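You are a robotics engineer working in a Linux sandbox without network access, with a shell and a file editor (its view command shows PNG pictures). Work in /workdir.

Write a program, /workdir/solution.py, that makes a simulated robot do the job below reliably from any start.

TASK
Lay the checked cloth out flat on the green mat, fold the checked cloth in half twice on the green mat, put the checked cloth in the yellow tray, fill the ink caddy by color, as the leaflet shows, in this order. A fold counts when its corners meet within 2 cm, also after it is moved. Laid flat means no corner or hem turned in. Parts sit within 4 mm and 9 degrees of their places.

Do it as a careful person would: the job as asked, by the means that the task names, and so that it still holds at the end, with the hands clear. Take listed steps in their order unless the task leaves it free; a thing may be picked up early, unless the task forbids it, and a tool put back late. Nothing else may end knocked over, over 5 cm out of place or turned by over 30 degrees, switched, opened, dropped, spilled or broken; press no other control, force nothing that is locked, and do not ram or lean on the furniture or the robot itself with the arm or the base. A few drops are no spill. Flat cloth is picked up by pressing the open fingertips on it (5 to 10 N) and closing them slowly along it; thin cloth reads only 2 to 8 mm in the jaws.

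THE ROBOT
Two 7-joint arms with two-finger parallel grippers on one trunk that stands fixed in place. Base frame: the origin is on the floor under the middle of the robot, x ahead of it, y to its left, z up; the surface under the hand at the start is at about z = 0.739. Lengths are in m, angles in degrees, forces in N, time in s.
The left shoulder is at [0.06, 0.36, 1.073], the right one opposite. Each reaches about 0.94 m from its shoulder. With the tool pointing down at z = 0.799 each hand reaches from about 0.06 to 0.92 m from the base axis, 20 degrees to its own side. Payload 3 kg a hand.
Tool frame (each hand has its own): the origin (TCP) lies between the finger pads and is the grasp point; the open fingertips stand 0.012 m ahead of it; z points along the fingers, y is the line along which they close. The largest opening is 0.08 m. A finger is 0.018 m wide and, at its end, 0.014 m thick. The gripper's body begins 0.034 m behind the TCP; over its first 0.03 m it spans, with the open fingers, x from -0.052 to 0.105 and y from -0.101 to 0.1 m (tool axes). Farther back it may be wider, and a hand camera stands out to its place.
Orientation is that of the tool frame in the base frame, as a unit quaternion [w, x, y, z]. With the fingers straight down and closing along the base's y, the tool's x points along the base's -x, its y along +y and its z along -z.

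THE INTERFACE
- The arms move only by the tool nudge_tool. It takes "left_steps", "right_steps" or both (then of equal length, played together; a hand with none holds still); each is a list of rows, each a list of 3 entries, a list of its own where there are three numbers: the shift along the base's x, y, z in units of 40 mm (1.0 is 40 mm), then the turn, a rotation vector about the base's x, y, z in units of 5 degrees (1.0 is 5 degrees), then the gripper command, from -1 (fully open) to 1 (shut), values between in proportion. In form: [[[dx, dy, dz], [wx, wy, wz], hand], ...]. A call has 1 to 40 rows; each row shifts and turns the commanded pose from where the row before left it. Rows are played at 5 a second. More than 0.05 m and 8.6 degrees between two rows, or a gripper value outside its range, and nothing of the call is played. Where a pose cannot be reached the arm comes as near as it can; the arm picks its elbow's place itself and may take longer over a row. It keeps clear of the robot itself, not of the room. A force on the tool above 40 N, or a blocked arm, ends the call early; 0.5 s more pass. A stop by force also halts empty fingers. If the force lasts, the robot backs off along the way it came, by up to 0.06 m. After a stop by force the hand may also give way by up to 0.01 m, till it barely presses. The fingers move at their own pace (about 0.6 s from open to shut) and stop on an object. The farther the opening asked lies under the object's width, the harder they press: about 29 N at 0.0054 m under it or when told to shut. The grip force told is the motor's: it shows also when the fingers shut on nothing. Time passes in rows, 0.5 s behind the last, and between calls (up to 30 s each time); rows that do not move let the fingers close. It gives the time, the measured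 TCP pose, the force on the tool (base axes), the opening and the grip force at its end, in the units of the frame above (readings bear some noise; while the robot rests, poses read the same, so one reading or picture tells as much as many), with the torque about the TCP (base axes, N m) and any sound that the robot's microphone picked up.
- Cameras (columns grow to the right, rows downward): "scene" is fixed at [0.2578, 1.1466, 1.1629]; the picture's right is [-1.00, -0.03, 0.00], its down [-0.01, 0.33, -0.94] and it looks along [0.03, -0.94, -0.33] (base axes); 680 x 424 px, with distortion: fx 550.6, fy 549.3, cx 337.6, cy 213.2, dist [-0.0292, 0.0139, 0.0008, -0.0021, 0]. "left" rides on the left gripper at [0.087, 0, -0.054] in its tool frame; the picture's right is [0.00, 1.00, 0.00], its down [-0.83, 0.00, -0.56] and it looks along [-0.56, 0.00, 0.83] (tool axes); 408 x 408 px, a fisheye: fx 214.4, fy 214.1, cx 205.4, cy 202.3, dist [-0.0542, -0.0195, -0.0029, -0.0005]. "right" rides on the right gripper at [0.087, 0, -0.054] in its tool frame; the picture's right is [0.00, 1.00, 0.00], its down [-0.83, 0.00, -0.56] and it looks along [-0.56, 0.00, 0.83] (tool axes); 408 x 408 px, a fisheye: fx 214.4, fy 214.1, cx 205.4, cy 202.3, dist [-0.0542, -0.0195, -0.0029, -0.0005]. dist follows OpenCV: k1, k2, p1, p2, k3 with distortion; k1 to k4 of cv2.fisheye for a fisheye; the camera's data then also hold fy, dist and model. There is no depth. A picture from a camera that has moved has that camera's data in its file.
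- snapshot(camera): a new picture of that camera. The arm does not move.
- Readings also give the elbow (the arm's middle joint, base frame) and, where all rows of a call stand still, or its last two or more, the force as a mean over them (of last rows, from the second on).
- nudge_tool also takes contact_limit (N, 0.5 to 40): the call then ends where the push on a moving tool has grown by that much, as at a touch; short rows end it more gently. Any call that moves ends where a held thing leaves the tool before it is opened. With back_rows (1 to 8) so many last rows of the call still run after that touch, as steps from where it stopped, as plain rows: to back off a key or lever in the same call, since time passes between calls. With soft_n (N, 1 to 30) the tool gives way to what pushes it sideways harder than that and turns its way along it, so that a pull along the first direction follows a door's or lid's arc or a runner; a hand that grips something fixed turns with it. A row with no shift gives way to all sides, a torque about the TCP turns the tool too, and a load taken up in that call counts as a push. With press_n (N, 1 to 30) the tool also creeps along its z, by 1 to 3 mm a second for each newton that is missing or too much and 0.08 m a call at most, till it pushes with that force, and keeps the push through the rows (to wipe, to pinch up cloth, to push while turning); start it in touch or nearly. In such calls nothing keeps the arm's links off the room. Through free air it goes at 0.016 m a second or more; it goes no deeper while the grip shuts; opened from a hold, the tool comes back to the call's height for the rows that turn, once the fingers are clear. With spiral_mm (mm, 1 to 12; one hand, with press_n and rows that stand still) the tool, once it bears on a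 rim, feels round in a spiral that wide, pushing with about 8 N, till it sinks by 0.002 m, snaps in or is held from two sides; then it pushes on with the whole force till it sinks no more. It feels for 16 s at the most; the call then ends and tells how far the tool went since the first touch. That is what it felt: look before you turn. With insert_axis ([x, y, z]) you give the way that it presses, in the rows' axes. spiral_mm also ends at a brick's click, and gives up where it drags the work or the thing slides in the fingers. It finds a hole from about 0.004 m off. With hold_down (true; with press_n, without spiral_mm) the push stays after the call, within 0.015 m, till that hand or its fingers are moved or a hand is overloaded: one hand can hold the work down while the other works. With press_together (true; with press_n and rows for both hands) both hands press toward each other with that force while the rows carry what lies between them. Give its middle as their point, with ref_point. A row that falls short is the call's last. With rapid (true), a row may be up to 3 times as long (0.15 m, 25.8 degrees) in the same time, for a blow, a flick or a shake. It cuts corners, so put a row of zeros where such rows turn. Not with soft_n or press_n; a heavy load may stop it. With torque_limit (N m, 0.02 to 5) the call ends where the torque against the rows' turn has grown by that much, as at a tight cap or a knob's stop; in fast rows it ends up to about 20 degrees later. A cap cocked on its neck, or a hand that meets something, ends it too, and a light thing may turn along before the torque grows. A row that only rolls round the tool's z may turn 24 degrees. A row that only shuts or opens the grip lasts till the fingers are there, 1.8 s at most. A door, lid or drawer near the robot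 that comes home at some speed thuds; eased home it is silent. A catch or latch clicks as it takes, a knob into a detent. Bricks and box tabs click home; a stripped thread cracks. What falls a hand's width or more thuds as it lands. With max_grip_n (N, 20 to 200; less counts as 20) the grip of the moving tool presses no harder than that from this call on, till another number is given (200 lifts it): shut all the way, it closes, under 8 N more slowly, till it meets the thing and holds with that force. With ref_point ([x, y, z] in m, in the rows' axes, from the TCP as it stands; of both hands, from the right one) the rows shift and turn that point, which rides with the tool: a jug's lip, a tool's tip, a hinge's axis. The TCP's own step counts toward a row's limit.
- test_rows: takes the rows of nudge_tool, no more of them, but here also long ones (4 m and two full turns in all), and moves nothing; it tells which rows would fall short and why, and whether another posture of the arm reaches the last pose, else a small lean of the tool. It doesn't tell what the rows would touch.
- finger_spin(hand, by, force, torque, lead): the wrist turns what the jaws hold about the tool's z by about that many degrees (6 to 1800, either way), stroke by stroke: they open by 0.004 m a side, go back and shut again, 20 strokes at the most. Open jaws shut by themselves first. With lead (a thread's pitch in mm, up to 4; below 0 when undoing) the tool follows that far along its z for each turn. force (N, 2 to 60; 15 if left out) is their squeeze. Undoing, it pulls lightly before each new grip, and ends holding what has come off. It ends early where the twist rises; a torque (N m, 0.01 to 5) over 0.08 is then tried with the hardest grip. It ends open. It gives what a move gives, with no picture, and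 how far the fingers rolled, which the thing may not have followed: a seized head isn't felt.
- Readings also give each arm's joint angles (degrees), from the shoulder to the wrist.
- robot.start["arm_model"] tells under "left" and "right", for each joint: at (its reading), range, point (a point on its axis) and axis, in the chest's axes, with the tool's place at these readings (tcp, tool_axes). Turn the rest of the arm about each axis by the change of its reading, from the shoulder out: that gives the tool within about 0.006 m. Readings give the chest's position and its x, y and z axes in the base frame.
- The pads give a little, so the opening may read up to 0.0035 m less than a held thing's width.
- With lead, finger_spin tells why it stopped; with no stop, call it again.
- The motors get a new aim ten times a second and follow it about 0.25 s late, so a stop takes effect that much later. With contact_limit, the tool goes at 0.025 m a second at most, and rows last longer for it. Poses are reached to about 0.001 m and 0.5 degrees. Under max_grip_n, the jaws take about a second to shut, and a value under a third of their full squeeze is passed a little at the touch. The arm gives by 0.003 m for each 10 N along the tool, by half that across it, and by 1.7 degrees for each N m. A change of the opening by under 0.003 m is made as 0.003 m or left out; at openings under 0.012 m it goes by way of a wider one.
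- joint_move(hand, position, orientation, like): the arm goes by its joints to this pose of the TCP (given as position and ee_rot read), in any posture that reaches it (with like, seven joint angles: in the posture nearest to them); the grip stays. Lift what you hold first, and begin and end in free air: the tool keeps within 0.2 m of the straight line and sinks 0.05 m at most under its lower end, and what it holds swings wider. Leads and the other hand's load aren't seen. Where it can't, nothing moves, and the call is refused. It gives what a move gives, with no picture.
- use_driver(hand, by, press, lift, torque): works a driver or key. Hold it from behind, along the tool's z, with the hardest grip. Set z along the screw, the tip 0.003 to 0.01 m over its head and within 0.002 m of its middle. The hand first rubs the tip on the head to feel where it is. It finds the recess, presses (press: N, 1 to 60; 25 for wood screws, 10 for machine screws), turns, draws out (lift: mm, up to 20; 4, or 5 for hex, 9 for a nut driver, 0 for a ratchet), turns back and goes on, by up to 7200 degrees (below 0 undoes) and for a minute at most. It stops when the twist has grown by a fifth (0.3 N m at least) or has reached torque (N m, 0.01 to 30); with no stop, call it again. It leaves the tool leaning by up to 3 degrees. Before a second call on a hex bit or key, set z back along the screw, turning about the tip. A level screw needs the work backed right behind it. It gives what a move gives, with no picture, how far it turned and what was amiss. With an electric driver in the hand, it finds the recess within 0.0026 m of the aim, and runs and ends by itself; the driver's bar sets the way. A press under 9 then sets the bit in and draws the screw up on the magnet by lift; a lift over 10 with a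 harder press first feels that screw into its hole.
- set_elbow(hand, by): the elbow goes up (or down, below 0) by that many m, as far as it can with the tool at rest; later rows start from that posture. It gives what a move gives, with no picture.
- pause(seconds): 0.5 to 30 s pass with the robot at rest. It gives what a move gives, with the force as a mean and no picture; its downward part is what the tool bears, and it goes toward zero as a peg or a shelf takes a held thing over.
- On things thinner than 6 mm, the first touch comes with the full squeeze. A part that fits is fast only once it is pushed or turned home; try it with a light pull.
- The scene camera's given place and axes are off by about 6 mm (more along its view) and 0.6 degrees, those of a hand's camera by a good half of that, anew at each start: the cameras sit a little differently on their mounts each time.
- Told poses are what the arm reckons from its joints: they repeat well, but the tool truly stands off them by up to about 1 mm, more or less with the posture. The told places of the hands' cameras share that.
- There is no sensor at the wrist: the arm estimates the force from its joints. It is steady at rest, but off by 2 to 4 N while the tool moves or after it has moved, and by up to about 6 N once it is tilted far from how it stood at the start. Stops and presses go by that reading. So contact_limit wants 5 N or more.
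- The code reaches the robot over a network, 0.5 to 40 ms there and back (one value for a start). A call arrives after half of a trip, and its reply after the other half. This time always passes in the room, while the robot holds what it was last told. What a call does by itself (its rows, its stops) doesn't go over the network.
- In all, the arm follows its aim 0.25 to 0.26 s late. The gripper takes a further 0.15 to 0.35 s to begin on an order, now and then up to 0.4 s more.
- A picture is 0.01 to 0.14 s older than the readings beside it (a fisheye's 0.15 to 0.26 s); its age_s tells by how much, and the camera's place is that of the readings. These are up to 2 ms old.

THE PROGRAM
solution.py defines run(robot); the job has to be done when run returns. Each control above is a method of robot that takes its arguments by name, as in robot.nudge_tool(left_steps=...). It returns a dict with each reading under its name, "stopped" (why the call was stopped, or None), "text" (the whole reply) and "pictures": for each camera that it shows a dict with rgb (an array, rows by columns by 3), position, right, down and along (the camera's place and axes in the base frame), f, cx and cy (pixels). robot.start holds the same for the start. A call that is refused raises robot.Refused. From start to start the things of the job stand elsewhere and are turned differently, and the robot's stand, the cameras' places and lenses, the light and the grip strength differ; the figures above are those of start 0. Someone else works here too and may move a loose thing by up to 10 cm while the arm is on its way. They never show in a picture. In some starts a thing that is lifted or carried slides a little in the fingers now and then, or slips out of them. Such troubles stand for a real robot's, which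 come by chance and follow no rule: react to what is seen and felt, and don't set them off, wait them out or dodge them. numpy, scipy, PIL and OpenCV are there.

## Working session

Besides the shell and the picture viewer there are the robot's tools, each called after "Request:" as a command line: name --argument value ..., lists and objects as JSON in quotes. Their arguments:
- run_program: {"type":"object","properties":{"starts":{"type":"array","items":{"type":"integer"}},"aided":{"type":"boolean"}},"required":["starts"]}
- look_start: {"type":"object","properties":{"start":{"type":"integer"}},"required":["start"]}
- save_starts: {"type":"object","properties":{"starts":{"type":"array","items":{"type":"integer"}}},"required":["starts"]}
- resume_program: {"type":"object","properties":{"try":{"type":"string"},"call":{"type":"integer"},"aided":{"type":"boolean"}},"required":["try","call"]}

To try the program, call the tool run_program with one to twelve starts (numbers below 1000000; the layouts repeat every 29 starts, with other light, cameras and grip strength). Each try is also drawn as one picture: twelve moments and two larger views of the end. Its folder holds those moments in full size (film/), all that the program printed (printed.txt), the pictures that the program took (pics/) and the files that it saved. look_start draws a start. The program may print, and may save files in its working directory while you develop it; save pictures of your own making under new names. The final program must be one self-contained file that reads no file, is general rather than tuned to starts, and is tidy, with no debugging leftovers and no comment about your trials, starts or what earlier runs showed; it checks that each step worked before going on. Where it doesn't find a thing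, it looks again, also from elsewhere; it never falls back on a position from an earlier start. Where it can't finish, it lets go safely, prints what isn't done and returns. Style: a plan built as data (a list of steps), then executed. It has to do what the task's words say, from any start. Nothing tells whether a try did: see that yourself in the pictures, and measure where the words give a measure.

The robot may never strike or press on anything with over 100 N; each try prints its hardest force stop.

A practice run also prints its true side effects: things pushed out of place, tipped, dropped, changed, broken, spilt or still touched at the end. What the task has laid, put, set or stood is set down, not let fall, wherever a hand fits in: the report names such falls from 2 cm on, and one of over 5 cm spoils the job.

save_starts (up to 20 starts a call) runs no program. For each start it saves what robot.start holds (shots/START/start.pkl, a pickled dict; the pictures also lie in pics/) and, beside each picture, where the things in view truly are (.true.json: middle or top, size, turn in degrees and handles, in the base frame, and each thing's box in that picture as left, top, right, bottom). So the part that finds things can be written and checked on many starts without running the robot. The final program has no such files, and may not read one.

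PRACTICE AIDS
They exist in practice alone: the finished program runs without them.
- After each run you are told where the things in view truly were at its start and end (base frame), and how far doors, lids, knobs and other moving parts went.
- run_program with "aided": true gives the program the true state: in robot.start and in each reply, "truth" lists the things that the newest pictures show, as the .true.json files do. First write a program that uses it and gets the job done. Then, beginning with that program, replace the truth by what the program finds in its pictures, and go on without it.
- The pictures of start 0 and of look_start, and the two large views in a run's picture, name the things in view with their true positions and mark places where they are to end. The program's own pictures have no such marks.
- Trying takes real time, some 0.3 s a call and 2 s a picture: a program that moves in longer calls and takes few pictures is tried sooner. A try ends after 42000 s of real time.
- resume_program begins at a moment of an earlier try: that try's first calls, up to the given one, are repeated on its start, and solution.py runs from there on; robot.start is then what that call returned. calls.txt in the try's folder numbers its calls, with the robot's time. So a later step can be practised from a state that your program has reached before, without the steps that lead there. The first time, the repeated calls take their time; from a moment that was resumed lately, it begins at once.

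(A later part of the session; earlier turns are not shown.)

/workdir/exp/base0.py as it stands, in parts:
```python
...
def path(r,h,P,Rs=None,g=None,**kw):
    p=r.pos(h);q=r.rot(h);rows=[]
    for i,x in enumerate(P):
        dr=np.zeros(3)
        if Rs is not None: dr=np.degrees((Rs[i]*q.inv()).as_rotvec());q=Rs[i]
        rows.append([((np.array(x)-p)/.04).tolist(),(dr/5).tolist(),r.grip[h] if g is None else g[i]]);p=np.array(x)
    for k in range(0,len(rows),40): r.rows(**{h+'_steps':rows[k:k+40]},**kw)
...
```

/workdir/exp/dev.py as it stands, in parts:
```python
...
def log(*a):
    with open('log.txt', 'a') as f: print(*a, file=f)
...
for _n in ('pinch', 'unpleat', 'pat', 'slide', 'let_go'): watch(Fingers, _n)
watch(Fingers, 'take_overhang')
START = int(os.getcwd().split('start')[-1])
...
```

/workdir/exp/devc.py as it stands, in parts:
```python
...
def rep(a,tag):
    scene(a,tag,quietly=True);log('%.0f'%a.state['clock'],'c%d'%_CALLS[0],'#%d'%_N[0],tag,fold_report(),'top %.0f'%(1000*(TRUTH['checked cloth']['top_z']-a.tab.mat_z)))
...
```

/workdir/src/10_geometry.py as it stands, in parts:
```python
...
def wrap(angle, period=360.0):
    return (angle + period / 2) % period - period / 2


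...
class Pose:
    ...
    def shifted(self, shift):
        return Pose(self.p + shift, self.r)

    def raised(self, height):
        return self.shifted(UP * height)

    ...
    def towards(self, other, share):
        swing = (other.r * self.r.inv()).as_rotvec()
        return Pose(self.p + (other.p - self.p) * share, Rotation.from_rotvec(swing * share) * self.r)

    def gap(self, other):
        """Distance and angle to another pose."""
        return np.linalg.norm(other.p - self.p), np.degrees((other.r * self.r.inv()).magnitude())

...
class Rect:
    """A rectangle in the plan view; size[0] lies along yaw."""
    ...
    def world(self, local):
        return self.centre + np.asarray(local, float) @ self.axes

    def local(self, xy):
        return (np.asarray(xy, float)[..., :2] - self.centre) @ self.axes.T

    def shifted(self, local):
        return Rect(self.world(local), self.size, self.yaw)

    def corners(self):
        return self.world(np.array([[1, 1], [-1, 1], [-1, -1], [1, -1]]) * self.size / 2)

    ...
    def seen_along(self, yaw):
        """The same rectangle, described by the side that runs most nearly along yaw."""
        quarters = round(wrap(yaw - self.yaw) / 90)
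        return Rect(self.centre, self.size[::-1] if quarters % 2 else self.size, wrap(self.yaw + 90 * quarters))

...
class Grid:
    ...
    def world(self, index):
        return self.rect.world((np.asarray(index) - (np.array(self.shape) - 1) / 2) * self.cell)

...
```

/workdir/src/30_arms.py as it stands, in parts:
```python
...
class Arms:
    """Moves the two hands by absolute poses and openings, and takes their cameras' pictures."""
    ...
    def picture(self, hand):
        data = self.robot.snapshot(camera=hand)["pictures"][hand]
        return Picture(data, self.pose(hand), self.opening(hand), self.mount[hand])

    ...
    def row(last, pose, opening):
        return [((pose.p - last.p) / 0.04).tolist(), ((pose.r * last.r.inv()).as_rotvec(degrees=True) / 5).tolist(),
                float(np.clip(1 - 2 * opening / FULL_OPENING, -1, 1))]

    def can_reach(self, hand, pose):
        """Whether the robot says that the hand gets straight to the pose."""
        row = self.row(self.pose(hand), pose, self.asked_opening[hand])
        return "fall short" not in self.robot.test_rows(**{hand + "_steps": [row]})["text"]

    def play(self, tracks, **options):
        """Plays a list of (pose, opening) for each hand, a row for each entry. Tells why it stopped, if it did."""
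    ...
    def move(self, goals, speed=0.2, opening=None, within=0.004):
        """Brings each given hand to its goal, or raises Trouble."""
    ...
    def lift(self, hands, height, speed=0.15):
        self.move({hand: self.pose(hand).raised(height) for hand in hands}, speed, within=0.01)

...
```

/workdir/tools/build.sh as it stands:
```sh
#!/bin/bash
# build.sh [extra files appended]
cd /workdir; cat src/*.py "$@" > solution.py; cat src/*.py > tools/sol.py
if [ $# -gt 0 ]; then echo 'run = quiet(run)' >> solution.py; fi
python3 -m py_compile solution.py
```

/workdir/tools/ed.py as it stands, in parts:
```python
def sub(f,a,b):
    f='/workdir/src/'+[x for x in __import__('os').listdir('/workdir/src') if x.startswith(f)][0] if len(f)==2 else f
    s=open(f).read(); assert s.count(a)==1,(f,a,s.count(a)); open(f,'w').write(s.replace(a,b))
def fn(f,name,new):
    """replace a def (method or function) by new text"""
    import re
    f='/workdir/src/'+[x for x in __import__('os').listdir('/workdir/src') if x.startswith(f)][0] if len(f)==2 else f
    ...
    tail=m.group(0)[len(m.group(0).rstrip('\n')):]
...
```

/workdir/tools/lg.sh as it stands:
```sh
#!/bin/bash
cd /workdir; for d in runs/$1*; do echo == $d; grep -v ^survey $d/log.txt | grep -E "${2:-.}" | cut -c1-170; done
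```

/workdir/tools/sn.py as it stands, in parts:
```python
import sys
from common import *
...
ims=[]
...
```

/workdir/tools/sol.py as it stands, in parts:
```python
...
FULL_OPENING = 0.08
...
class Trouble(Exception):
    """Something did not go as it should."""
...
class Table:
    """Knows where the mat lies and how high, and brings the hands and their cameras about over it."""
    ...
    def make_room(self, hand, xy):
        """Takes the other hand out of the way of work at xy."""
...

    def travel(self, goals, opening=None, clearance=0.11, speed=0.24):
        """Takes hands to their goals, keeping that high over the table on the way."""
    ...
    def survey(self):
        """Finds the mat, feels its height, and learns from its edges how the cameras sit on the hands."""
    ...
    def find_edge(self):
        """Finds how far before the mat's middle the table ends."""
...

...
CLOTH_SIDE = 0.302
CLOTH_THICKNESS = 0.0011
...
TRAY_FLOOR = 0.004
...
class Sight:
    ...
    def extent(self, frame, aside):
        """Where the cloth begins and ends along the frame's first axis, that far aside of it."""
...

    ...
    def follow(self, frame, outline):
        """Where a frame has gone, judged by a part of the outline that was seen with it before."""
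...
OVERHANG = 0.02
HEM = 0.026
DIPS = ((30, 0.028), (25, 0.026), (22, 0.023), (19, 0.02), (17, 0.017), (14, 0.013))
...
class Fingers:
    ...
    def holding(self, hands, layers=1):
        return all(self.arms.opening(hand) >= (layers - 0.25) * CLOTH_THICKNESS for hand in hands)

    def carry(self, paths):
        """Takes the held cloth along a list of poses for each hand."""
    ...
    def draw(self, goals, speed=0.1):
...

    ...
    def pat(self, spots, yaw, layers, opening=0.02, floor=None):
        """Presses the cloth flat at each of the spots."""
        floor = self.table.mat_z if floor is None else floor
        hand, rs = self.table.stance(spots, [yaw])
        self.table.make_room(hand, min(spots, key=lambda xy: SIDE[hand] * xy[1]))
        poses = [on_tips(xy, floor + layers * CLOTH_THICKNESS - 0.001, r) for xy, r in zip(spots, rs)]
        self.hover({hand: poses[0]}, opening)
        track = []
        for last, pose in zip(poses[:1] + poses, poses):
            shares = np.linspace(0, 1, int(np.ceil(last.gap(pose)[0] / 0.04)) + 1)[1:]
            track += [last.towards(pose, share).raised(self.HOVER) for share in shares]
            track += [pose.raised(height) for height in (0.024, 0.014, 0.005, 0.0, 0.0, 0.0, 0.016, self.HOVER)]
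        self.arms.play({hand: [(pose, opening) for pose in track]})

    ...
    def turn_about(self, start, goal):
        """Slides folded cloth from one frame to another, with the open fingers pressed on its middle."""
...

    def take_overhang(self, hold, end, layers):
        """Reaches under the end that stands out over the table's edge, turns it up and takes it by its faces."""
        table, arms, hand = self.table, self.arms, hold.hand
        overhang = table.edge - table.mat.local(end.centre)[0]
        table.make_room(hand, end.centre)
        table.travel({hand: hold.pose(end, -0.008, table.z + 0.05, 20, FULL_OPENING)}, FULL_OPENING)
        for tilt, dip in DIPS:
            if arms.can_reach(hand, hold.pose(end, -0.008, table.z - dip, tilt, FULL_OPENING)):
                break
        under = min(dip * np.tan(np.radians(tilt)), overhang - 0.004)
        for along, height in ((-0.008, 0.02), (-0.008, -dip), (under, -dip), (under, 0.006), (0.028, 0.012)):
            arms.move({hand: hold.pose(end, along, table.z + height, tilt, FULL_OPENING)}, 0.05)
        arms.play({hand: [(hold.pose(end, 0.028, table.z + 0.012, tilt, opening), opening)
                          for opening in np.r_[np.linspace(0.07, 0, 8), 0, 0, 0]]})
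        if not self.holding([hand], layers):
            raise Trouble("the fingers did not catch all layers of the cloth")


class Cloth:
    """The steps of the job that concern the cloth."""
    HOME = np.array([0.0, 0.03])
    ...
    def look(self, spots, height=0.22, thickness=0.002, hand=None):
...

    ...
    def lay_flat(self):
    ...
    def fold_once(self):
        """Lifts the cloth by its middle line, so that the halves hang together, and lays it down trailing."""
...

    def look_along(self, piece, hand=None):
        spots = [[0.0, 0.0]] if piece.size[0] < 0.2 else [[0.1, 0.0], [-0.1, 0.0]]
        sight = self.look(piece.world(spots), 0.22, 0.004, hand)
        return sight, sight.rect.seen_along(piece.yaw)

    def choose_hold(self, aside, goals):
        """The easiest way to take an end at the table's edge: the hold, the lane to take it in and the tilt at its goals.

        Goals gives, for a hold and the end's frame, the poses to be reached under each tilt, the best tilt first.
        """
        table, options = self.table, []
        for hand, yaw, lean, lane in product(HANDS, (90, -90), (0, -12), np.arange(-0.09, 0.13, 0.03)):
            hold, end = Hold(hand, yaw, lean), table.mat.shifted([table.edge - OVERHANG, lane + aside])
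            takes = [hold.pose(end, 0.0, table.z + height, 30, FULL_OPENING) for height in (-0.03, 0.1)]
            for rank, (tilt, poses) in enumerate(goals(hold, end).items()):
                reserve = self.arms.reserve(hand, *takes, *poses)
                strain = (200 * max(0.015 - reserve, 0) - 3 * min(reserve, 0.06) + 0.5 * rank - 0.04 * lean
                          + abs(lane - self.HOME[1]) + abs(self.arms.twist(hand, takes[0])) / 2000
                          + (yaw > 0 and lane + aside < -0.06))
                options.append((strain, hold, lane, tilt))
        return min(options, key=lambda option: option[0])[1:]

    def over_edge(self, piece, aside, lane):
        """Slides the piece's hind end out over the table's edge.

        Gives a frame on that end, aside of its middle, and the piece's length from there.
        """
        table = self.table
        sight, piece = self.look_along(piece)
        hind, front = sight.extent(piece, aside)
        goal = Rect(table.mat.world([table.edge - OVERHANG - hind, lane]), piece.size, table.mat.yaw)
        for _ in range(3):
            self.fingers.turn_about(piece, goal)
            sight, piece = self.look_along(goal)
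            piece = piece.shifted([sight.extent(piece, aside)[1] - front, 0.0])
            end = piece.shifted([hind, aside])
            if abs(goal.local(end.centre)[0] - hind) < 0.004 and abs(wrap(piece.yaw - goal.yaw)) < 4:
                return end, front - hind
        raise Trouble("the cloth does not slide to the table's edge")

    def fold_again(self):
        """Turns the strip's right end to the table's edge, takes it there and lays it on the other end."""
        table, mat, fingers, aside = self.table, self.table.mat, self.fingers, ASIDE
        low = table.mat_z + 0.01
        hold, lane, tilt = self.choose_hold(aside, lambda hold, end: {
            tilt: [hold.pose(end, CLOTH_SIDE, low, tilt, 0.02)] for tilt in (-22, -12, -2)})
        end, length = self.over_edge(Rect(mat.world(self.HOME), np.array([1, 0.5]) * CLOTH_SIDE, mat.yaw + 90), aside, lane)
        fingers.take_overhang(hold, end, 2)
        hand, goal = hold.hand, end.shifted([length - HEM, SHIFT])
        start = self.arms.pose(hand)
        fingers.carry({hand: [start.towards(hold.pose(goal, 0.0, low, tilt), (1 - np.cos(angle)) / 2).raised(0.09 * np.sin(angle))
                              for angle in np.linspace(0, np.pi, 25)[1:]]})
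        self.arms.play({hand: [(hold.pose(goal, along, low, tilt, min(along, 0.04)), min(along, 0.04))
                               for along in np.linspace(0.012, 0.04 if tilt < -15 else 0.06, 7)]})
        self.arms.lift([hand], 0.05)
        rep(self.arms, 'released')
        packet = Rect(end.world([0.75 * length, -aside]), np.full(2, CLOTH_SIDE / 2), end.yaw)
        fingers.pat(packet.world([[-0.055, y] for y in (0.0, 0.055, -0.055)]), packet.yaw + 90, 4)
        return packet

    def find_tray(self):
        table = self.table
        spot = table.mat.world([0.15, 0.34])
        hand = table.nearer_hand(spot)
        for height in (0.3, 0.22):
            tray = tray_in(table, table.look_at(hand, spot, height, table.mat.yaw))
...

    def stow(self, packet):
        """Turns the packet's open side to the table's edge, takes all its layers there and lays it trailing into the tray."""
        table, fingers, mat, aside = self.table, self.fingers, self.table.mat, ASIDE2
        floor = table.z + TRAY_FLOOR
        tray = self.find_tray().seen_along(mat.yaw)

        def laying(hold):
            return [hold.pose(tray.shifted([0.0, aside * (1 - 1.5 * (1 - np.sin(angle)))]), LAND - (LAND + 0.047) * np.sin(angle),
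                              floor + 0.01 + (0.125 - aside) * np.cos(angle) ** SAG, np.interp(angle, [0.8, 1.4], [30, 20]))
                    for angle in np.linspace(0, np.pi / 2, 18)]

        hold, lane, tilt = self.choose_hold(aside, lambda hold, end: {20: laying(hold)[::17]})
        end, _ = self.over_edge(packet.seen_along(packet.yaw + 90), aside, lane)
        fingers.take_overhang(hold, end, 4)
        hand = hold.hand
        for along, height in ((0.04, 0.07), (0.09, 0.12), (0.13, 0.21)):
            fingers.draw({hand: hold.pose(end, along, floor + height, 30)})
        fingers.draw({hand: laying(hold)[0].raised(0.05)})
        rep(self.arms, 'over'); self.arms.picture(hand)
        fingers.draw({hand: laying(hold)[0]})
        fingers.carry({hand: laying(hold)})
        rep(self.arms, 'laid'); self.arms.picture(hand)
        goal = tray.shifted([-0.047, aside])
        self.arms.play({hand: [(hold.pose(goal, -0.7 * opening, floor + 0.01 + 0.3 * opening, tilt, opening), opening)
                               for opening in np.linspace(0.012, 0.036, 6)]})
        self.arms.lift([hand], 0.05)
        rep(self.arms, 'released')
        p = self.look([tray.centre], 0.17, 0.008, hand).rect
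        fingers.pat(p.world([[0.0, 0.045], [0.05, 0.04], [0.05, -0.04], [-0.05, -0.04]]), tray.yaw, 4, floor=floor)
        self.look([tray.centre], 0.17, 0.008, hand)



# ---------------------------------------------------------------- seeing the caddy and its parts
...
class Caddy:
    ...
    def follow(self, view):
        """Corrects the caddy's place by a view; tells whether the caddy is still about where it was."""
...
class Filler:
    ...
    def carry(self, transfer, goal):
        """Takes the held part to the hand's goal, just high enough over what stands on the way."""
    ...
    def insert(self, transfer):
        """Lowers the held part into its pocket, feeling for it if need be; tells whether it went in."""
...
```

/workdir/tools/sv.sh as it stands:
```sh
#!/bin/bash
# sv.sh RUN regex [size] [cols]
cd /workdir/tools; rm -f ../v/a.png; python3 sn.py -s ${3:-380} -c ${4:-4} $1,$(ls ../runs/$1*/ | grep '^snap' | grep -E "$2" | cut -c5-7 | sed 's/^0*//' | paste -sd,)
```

View /workdir/v/a.png

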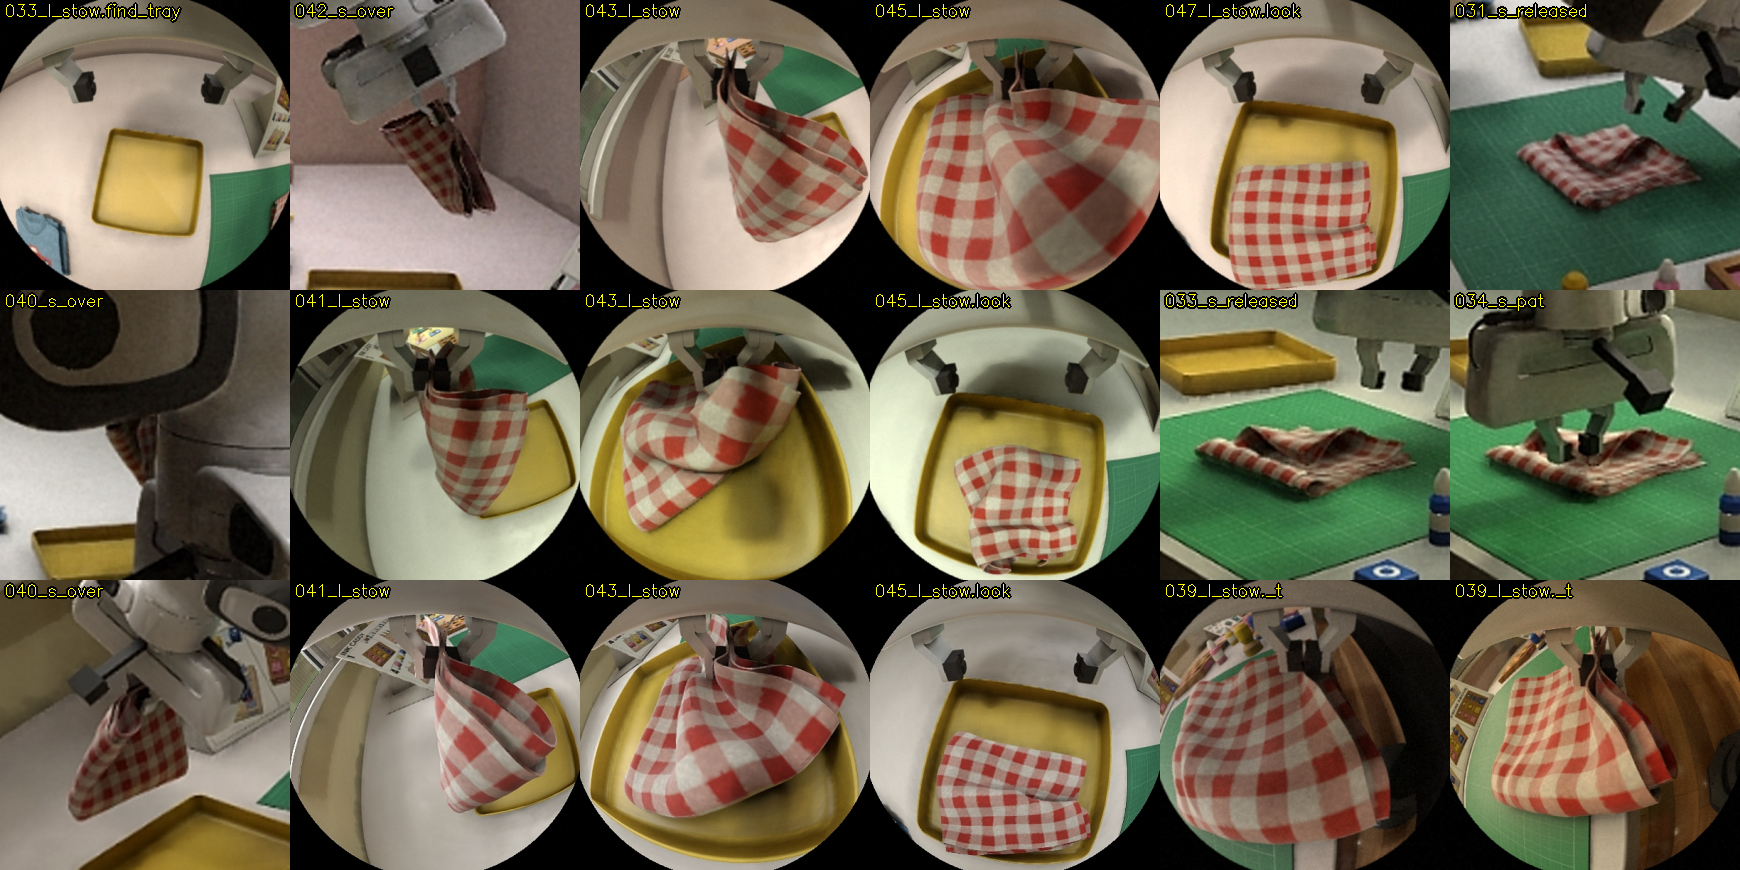

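```bash
cd /workdir && grep -h "out of reach" runs/089_start5/moves.txt | head -1 | cut -c1-420; grep -h "out of reach" runs/089_start7/moves.txt | head -1 | cut -c1-420; python3 - <<'EOF'
import sys,re; sys.path.insert(0,'tools')
from ed import *
fn('60','take_overhang','''
    def take_overhang(self, hold, end, layers):
        """Reaches under the end that stands out over the table's edge, turns it up and takes it by its faces."""
        table, arms, hand = self.table, self.arms, hold.hand
        edge = table.edge - table.mat.local(end.centre)[0]
        table.make_room(hand, end.centre)
        table.travel({hand: hold.pose(end, -0.006, table.z + 0.05, 20, FULL_OPENING)}, FULL_OPENING)
        for tilt, dip in DIPS:
            way = [hold.pose(end, along, table.z + height, tilt, FULL_OPENING) for along, height in (
                (-0.006, 0.02), (-0.006, -dip), (min(dip * np.tan(np.radians(tilt)) - 0.002, edge - 0.004), -dip),
                (edge - 0.004, 0.002), (edge + 0.006, 0.012))]
            if arms.can_reach(hand, [pose.raised(-0.001) for pose in way]):
                break
        for pose in way:
            arms.move({hand: pose}, 0.05)
        arms.play({hand: [(hold.pose(end, edge + 0.006, table.z + 0.012, tilt, opening), opening)
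                          for opening in np.r_[np.linspace(0.07, 0, 8), 0, 0, 0]]})
        if not self.holding([hand], layers):
            raise Trouble("the fingers did not catch all layers of the cloth")
''')
sub('60','(layers - 0.25) * CLOTH_THICKNESS','0.85 * layers * CLOTH_THICKNESS')
fn('30','can_reach','''
    def can_reach(self, hand, poses):
        """Whether the robot says that the hand gets through all the poses."""
        rows = [self.row(last, pose, self.asked_opening[hand]) for last, pose in zip([self.pose(hand)] + poses, poses)]
        return "fall short" not in self.robot.test_rows(**{hand + "_steps": rows})["text"]
''')
fn('60','over_edge','''
    def over_edge(self, sight, end, overhang, lane):
        """Slides the cloth so that a frame on its end stands out over the table's edge; gives that frame as it then is."""
        table = self.table
        outline, middle = end.local(sight.outline), end.local(sight.middle)
        goal = table.mat.shifted([table.edge - overhang, lane])
        for _ in range(3):
            self.fingers.turn_about(end.shifted(middle), goal.shifted(middle))
            sight = self.look([goal.world(middle + [0.02, 0.0])], 0.24, 0.004)
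            end = sight.follow(goal.shifted(middle), goal.world(outline[outline[:, 0] > 0.05])).shifted(-middle)
            if abs(goal.local(end.centre)[0]) < 0.005 and abs(wrap(end.yaw - goal.yaw)) < 5:
                return end
        raise Trouble("the cloth does not slide to the table's edge")
''')
fn('60','look_along','')
sub('60','def choose_hold(self, aside, goals)','def choose_hold(self, lanes, goals)')
sub('60','np.arange(-0.09, 0.13, 0.03)','lanes')
sub('60','table.edge - OVERHANG, lane + aside]','table.edge - OVERHANG, lane]')
sub('60','abs(lane - self.HOME[1])','abs(lane)')
sub('60','lane + aside < -0.06','lane < -0.06')
fn('60','fold_again','''
    def fold_again(self):
        """Turns the strip's right end to the table's edge, takes it there and lays it on the other end."""
        table, mat, fingers, aside = self.table, self.table.mat, self.fingers, ASIDE
        low = table.mat_z + 0.01
        hold, lane, tilt = self.choose_hold(np.linspace(-0.09, 0.09, 7), lambda hold, end: {
            tilt: [hold.pose(end, CLOTH_SIDE + 0.02, low, tilt, 0.04)] for tilt in (-22, -12, -2)})
        sight = self.look(mat.world(self.HOME + [[0.0, -0.1], [0.0, 0.1]]), 0.22, 0.004)
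        strip = sight.rect.seen_along(mat.yaw + 90)
        hind, front = sight.extent(strip, aside)
        end = self.over_edge(sight, strip.shifted([hind, aside]), OVERHANG, lane)
        fingers.take_overhang(hold, end, 2)
        hand, goal = hold.hand, end.shifted([front - hind - HEM, SHIFT])
        start = self.arms.pose(hand)
        fingers.carry({hand: [start.towards(hold.pose(goal, 0.0, low, tilt), (1 - np.cos(angle)) / 2).raised(ARC * np.sin(angle))
                              for angle in np.linspace(0, np.pi, 25)[1:]]})
        self.arms.picture(hand)
        self.arms.play({hand: [(hold.pose(goal, along, low, tilt, min(along, 0.04)), min(along, 0.04))
                               for along in np.linspace(0.012, 0.04 if tilt < -15 else 0.055, 7)]})
        self.arms.lift([hand], 0.05)
        rep(self.arms, 'released')
        packet = Rect(end.world([0.75 * CLOTH_SIDE, -aside]), np.full(2, CLOTH_SIDE / 2), end.yaw)
        fingers.pat(packet.world(PATS), packet.yaw + 90, 4)
        return packet
''')
fn('60','stow','''
    def stow(self, packet):
        """Turns the packet's loose corners to the table's edge, takes them there and lays the packet trailing into the tray."""
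        table, fingers, mat = self.table, self.fingers, self.table.mat
        floor = table.z + TRAY_FLOOR
        tray = self.find_tray().seen_along(mat.yaw)
        diagonal = Rect(tray.centre, tray.size, tray.yaw + 45)

        def laying(hold):
            return [hold.pose(diagonal, along, floor + np.interp(along, *LAY), np.interp(along, [-0.06, -0.02], [20, 40]))
                    for along in np.linspace(LAY[0][-1], LAY[0][0], 18)]

        hold, lane, tilt = self.choose_hold(np.linspace(-0.09, 0.09, 7), lambda hold, end: {20: laying(hold)[::17]})
        sight = self.look([packet.centre], 0.22, 0.006)
        packet = sight.rect.seen_along(packet.yaw)
        end = self.over_edge(sight, Rect(packet.corners()[3], packet.size, packet.yaw + 135), 0.03, lane)
        fingers.take_overhang(hold, end, 4)
        hand = hold.hand
        for along, height in ((0.03, 0.07), (0.06, 0.14), (0.13, 0.22)):
            fingers.draw({hand: hold.pose(end, along, floor + height, 40)})
        fingers.draw({hand: laying(hold)[0].raised(0.06)})
        rep(self.arms, 'over'); self.arms.picture(hand)
        fingers.draw({hand: laying(hold)[0]})
        fingers.carry({hand: laying(hold)})
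        rep(self.arms, 'laid'); self.arms.picture(hand)
        self.arms.play({hand: [(hold.pose(diagonal, LAY[0][0] - 0.7 * opening, floor + 0.012 + 0.3 * opening, tilt, opening), opening)
                               for opening in np.linspace(0.012, 0.036, 6)]})
        self.arms.lift([hand], 0.05)
        rep(self.arms, 'released')
        p = self.look([tray.centre], 0.17, 0.008, hand).rect
        fingers.pat(p.world([[0.0, 0.0], [-0.045, -0.045]]), tray.yaw, 4, floor=floor)
        self.look([tray.centre], 0.17, 0.008, hand)
''')
sub('60','''            shares = np.linspace(0, 1, int(np.ceil(last.gap(pose)[0] / 0.04)) + 1)[1:]''','''            shares = np.linspace(0, 1, int(np.ceil(np.max(np.divide(last.gap(pose), [0.04, 7])))) + 1)[1:]''')
sub('60','HEM = 0.026','HEM = 0.031')
EOF
cat > exp/e44.py <<'EOF'
ASIDE=-0.005;SHIFT=-0.004;ARC=0.11
PATS=[[-0.055,0.0],[-0.055,-0.055],[-0.055,0.055],[-0.01,0.06],[0.035,0.06]]
LAY=([-0.062,-0.045,0.0,0.075],[0.012,0.055,0.12,0.165])
def run(robot):
    a=Arms(robot);t=Table(a);t.survey();c=Cloth(t);t.edge=-0.2045
    c.stow(c.fold_again())
EOF
tools/build.sh exp/dev.py exp/devc.py exp/e44.py
```

```text
205.3 205 _w.take_overhang.move.glide {} ('right', 5, array([ 0.2481, -0.0033,  0.7438]), array([ 0.2479, -0.0035,  0.747 ]), '0.4', 0.0799, 0.1, [0.4, 0.7, 1.1], [-63.5, -35.0, 139.5, 154.3, 1.3, -3.4, -4.9]) ["right hand out of reach, approached as far as the arm can: row 5 (row 5: the arm would meet the robot's body; short by 0.004 m and 0.0 degrees)"]
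219.7 239 <module>._w.run.fold_again {} ('right', 7, array([ 0.8013, -0.0609,  0.7665]), array([ 0.7928, -0.0621,  0.7611]), '0.7', 0.0401, 0.0, [0.5, -0.2, 0.1], [15.5, 83.3, 21.2, 29.1, -21.0, 71.9, -60.0]) ['right hand out of reach, approached as far as the arm can: row 7 (row 7: the arm is stretched; short by 0.007 m and 0.0 degrees)']
```

Request:
resume_program --try "075_start17" --call 101 --aided true

```text
start 17: the program ran to its end; ended at 305 s after 91 calls; force stops 0; side effects: none; picture: runs/090_start17/film.png
truly, at the start (base frame, m): checked cloth middle [0.431, 0.513, 0.731], its own corners [[0.336, 0.67, 0.669], [0.327, 0.375, 0.664], [0.568, 0.362, 0.741], [0.575, 0.66, 0.738]], 85% lying open; green mat top [0.549, 0.167, 0.739], turned -89.0 degrees; yellow tray top [0.678, 0.545, 0.741], turned -98.0 degrees; pink ink cube middle [0.389, -0.11, 0.748], turned -92.0 degrees; pink dauber middle [0.464, -0.246, 0.763], turned -101.0 degrees; pink ink refill middle [0.484, -0.053, 0.767], turned 138.0 degrees; yellow ink cube middle [0.397, -0.203, 0.748], turned -113.0 degrees; yellow dauber middle [0.534, -0.082, 0.763], turned 20.0 degrees; yellow ink refill middle [0.521, -0.184, 0.767], turned -3.0 degrees; blue ink cube middle [0.463, -0.174, 0.748], turned 164.0 degrees; blue dauber middle [0.446, -0.112, 0.763], turned 83.0 degrees; blue ink refill middle [0.518, -0.238, 0.767], turned 103.0 degrees; oak ink caddy middle [0.65, -0.157, 0.748], turned -89.0 degrees; yellow tray middle [0.678, 0.545, 0.751], turned -98.0 degrees; ink caddy leaflet middle [0.881, -0.029, 0.87], turned -95.0 degrees
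truly, at the end (base frame, m): checked cloth middle [0.668, 0.551, 0.748], its own corners [[0.596, 0.496, 0.742], [0.584, 0.495, 0.747], [0.586, 0.49, 0.746], [0.598, 0.499, 0.744]], 26% lying open; green mat top [0.549, 0.167, 0.739], turned -89.0 degrees; yellow tray top [0.678, 0.545, 0.741], turned -98.0 degrees; pink ink cube middle [0.389, -0.11, 0.748], turned -92.0 degrees; pink dauber middle [0.464, -0.246, 0.763], turned -101.0 degrees; pink ink refill middle [0.484, -0.053, 0.767], turned 138.0 degrees; yellow ink cube middle [0.397, -0.203, 0.748], turned -113.0 degrees; yellow dauber middle [0.534, -0.082, 0.763], turned 20.0 degrees; yellow ink refill middle [0.521, -0.184, 0.767], turned -3.0 degrees; blue ink cube middle [0.463, -0.174, 0.748], turned 164.0 degrees; blue dauber middle [0.446, -0.112, 0.763], turned 83.0 degrees; blue ink refill middle [0.518, -0.238, 0.767], turned 103.0 degrees; yellow tray middle [0.678, 0.545, 0.751], turned -98.0 degrees; folded blue baby t-shirt middle [0.538, 0.761, 0.766]; folded blue baby t-shirt middle [0.533, 0.755, 0.747]; oak ink caddy middle [0.65, -0.157, 0.748], turned -89.0 degrees
```

```bash
cd /workdir && tools/lg.sh 090; tools/sv.sh 090 '_[lr].*(_t.pkl|again.pkl|stow.pkl|stow.look)|released|_over.pkl' 290 6
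```

```text
== runs/090_start17
   hold left -90 0 -0.09 -22
   sight [1, 2] at [-29,32] size [149,294] yaw -0.1 area 0.49 gaps [1,5,2,3]
183 c12 #3 slide HALF [[5,-8,-2],[-3,2,-5]] top 10 0.52
   sight [4] at [-59,-85] size [253,152] yaw 1.4 area 0.43 gaps [4,3,7,1]
   follow [-1,2] 0.6
201 c25 #5 take_overhang 2.6 HALF [[5,-9,-2],[-2,1,-1]] top 36 0.5
   tilt 30
210 c31 #8 released ALL4 16 [[3,2,-2],[-11,9,-4],[-6,0,-6]] top 25
224 c37 #9 pat ALL4 15 [[4,3,-3],[-9,11,-5],[-6,4,-7]] top 20 0.28
   hold left -90 0 -0.09 20
   sight [12] at [-6,-88] size [155,149] yaw 1.0 area 0.26 gaps [1,5,2,2]
251 c52 #13 slide ALL4 16 [[0,-4,-4],[15,-1,-4],[8,2,-7]] top 20 0.28
   sight [14] at [-125,-86] size [146,156] yaw -42.9 area 0.23 gaps [5,1,46,1]
   follow [1,5] 0.6
269 c65 #15 take_overhang 4.2 ALL4 20 [[-2,-4,-3],[5,0,-19],[5,5,-19]] top 48 0.26
   tilt 30
282 c71 #17 over ALL4 21 [[2,-3,-4],[7,5,-17],[3,9,-18]] top 258
287 c75 #19 laid ALL4 19 [[1,-3,-4],[2,0,-19],[-2,4,-19]] top 57
290 c79 #21 released ALL4 15 [[4,-4,-2],[13,7,-4],[9,5,-6]] top 32
   sight [22] at [121,381] size [129,147] yaw -12.2 area 0.21 gaps [0,12,3,3]
301 c87 #23 pat ALL4 15 [[3,-5,-1],[13,6,-3],[12,3,-5]] top 29 0.26
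   sight [24] at [122,383] size [132,152] yaw -12.9 area 0.22 gaps [3,16,3,1]
```

View /workdir/v/a.png

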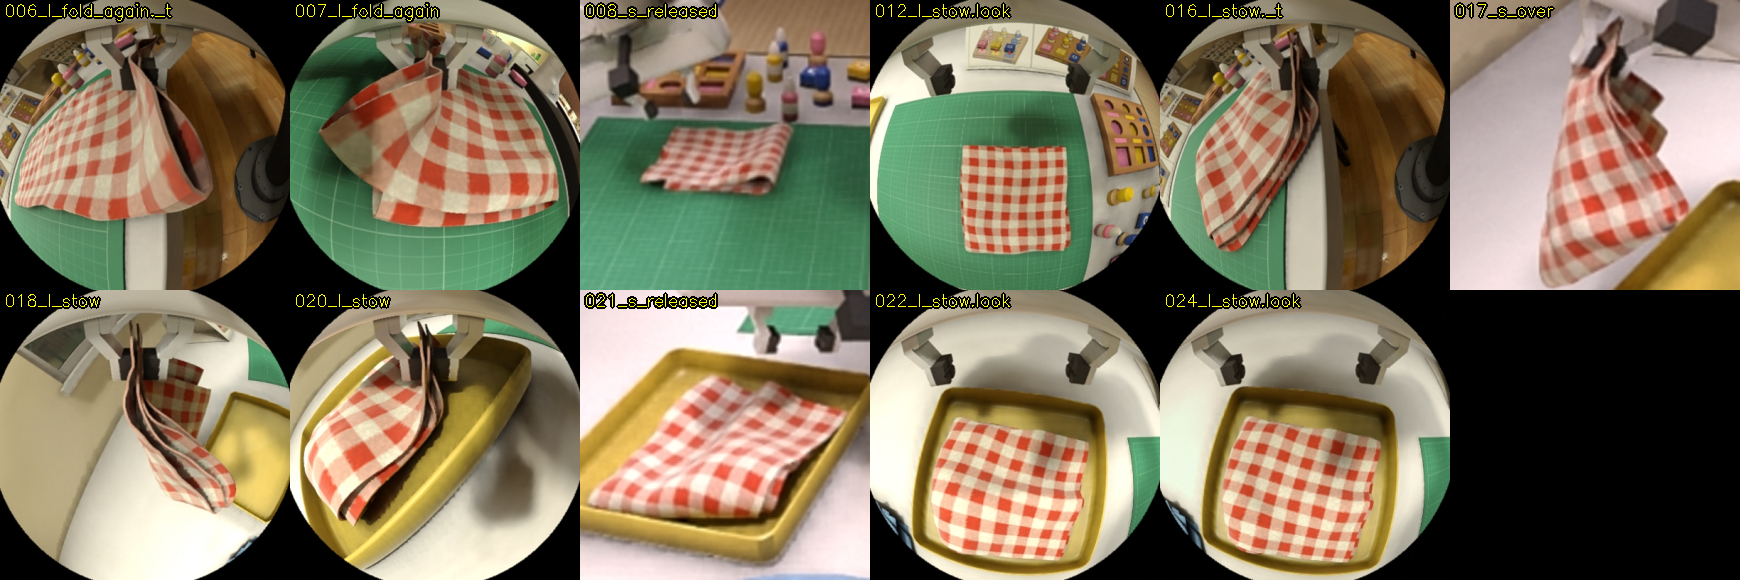

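```bash
cd /workdir && python3 - <<'EOF'
import sys,re; sys.path.insert(0,'tools')
from ed import *
sub('60','HEM = 0.031','HEM = 0.037')
sub('60','pose.raised(-0.001) for pose in way','pose.raised(-0.005) for pose in way')
sub('60','3 * min(reserve, 0.06)','3 * min(reserve, 0.04)')
sub('60','+ abs(lane) +','+ 2 * abs(lane) +')
sub('60','packet.yaw + 135), 0.03, lane','packet.yaw + 135), 0.027, lane')
EOF
cat > exp/e45.py <<'EOF'
ASIDE=-0.005;SHIFT=0.0;ARC=0.11
PATS=[[-0.055,0.0],[-0.055,-0.055],[-0.055,0.055],[-0.01,0.06],[0.035,0.06]]
LAY=([-0.056,-0.04,0.005,0.085],[0.012,0.055,0.12,0.165])
def run(robot):
    a=Arms(robot);t=Table(a);t.survey();c=Cloth(t);t.find_edge()
    c.lay_flat();c.fold_once()
    c.stow(c.fold_again())
EOF
tools/build.sh exp/dev.py exp/devc.py exp/e45.py
cat > tools/st.sh <<'EOF'
#!/bin/bash
cd /workdir; for d in runs/$1*; do echo "${d#runs/}: $(grep -E "${2:-take_overhang|released| pat |!!|TROUBLE}" $d/log.txt | sed -E 's/^[0-9]+ c[0-9]+ #[0-9]+ //;s/ 0\.[0-9]+$//;s/take_overhang ([0-9.]*).*/grip \1/;s/ALL4 //;s/released ([0-9]+).* top/rel \1 top/;s/\],\[/ /g;s/\[\[/(/;s/\]\]/)/' | cut -c1-70| paste -sd'|')"; done
EOF
chmod +x tools/st.sh
```

```text
(no output)
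```

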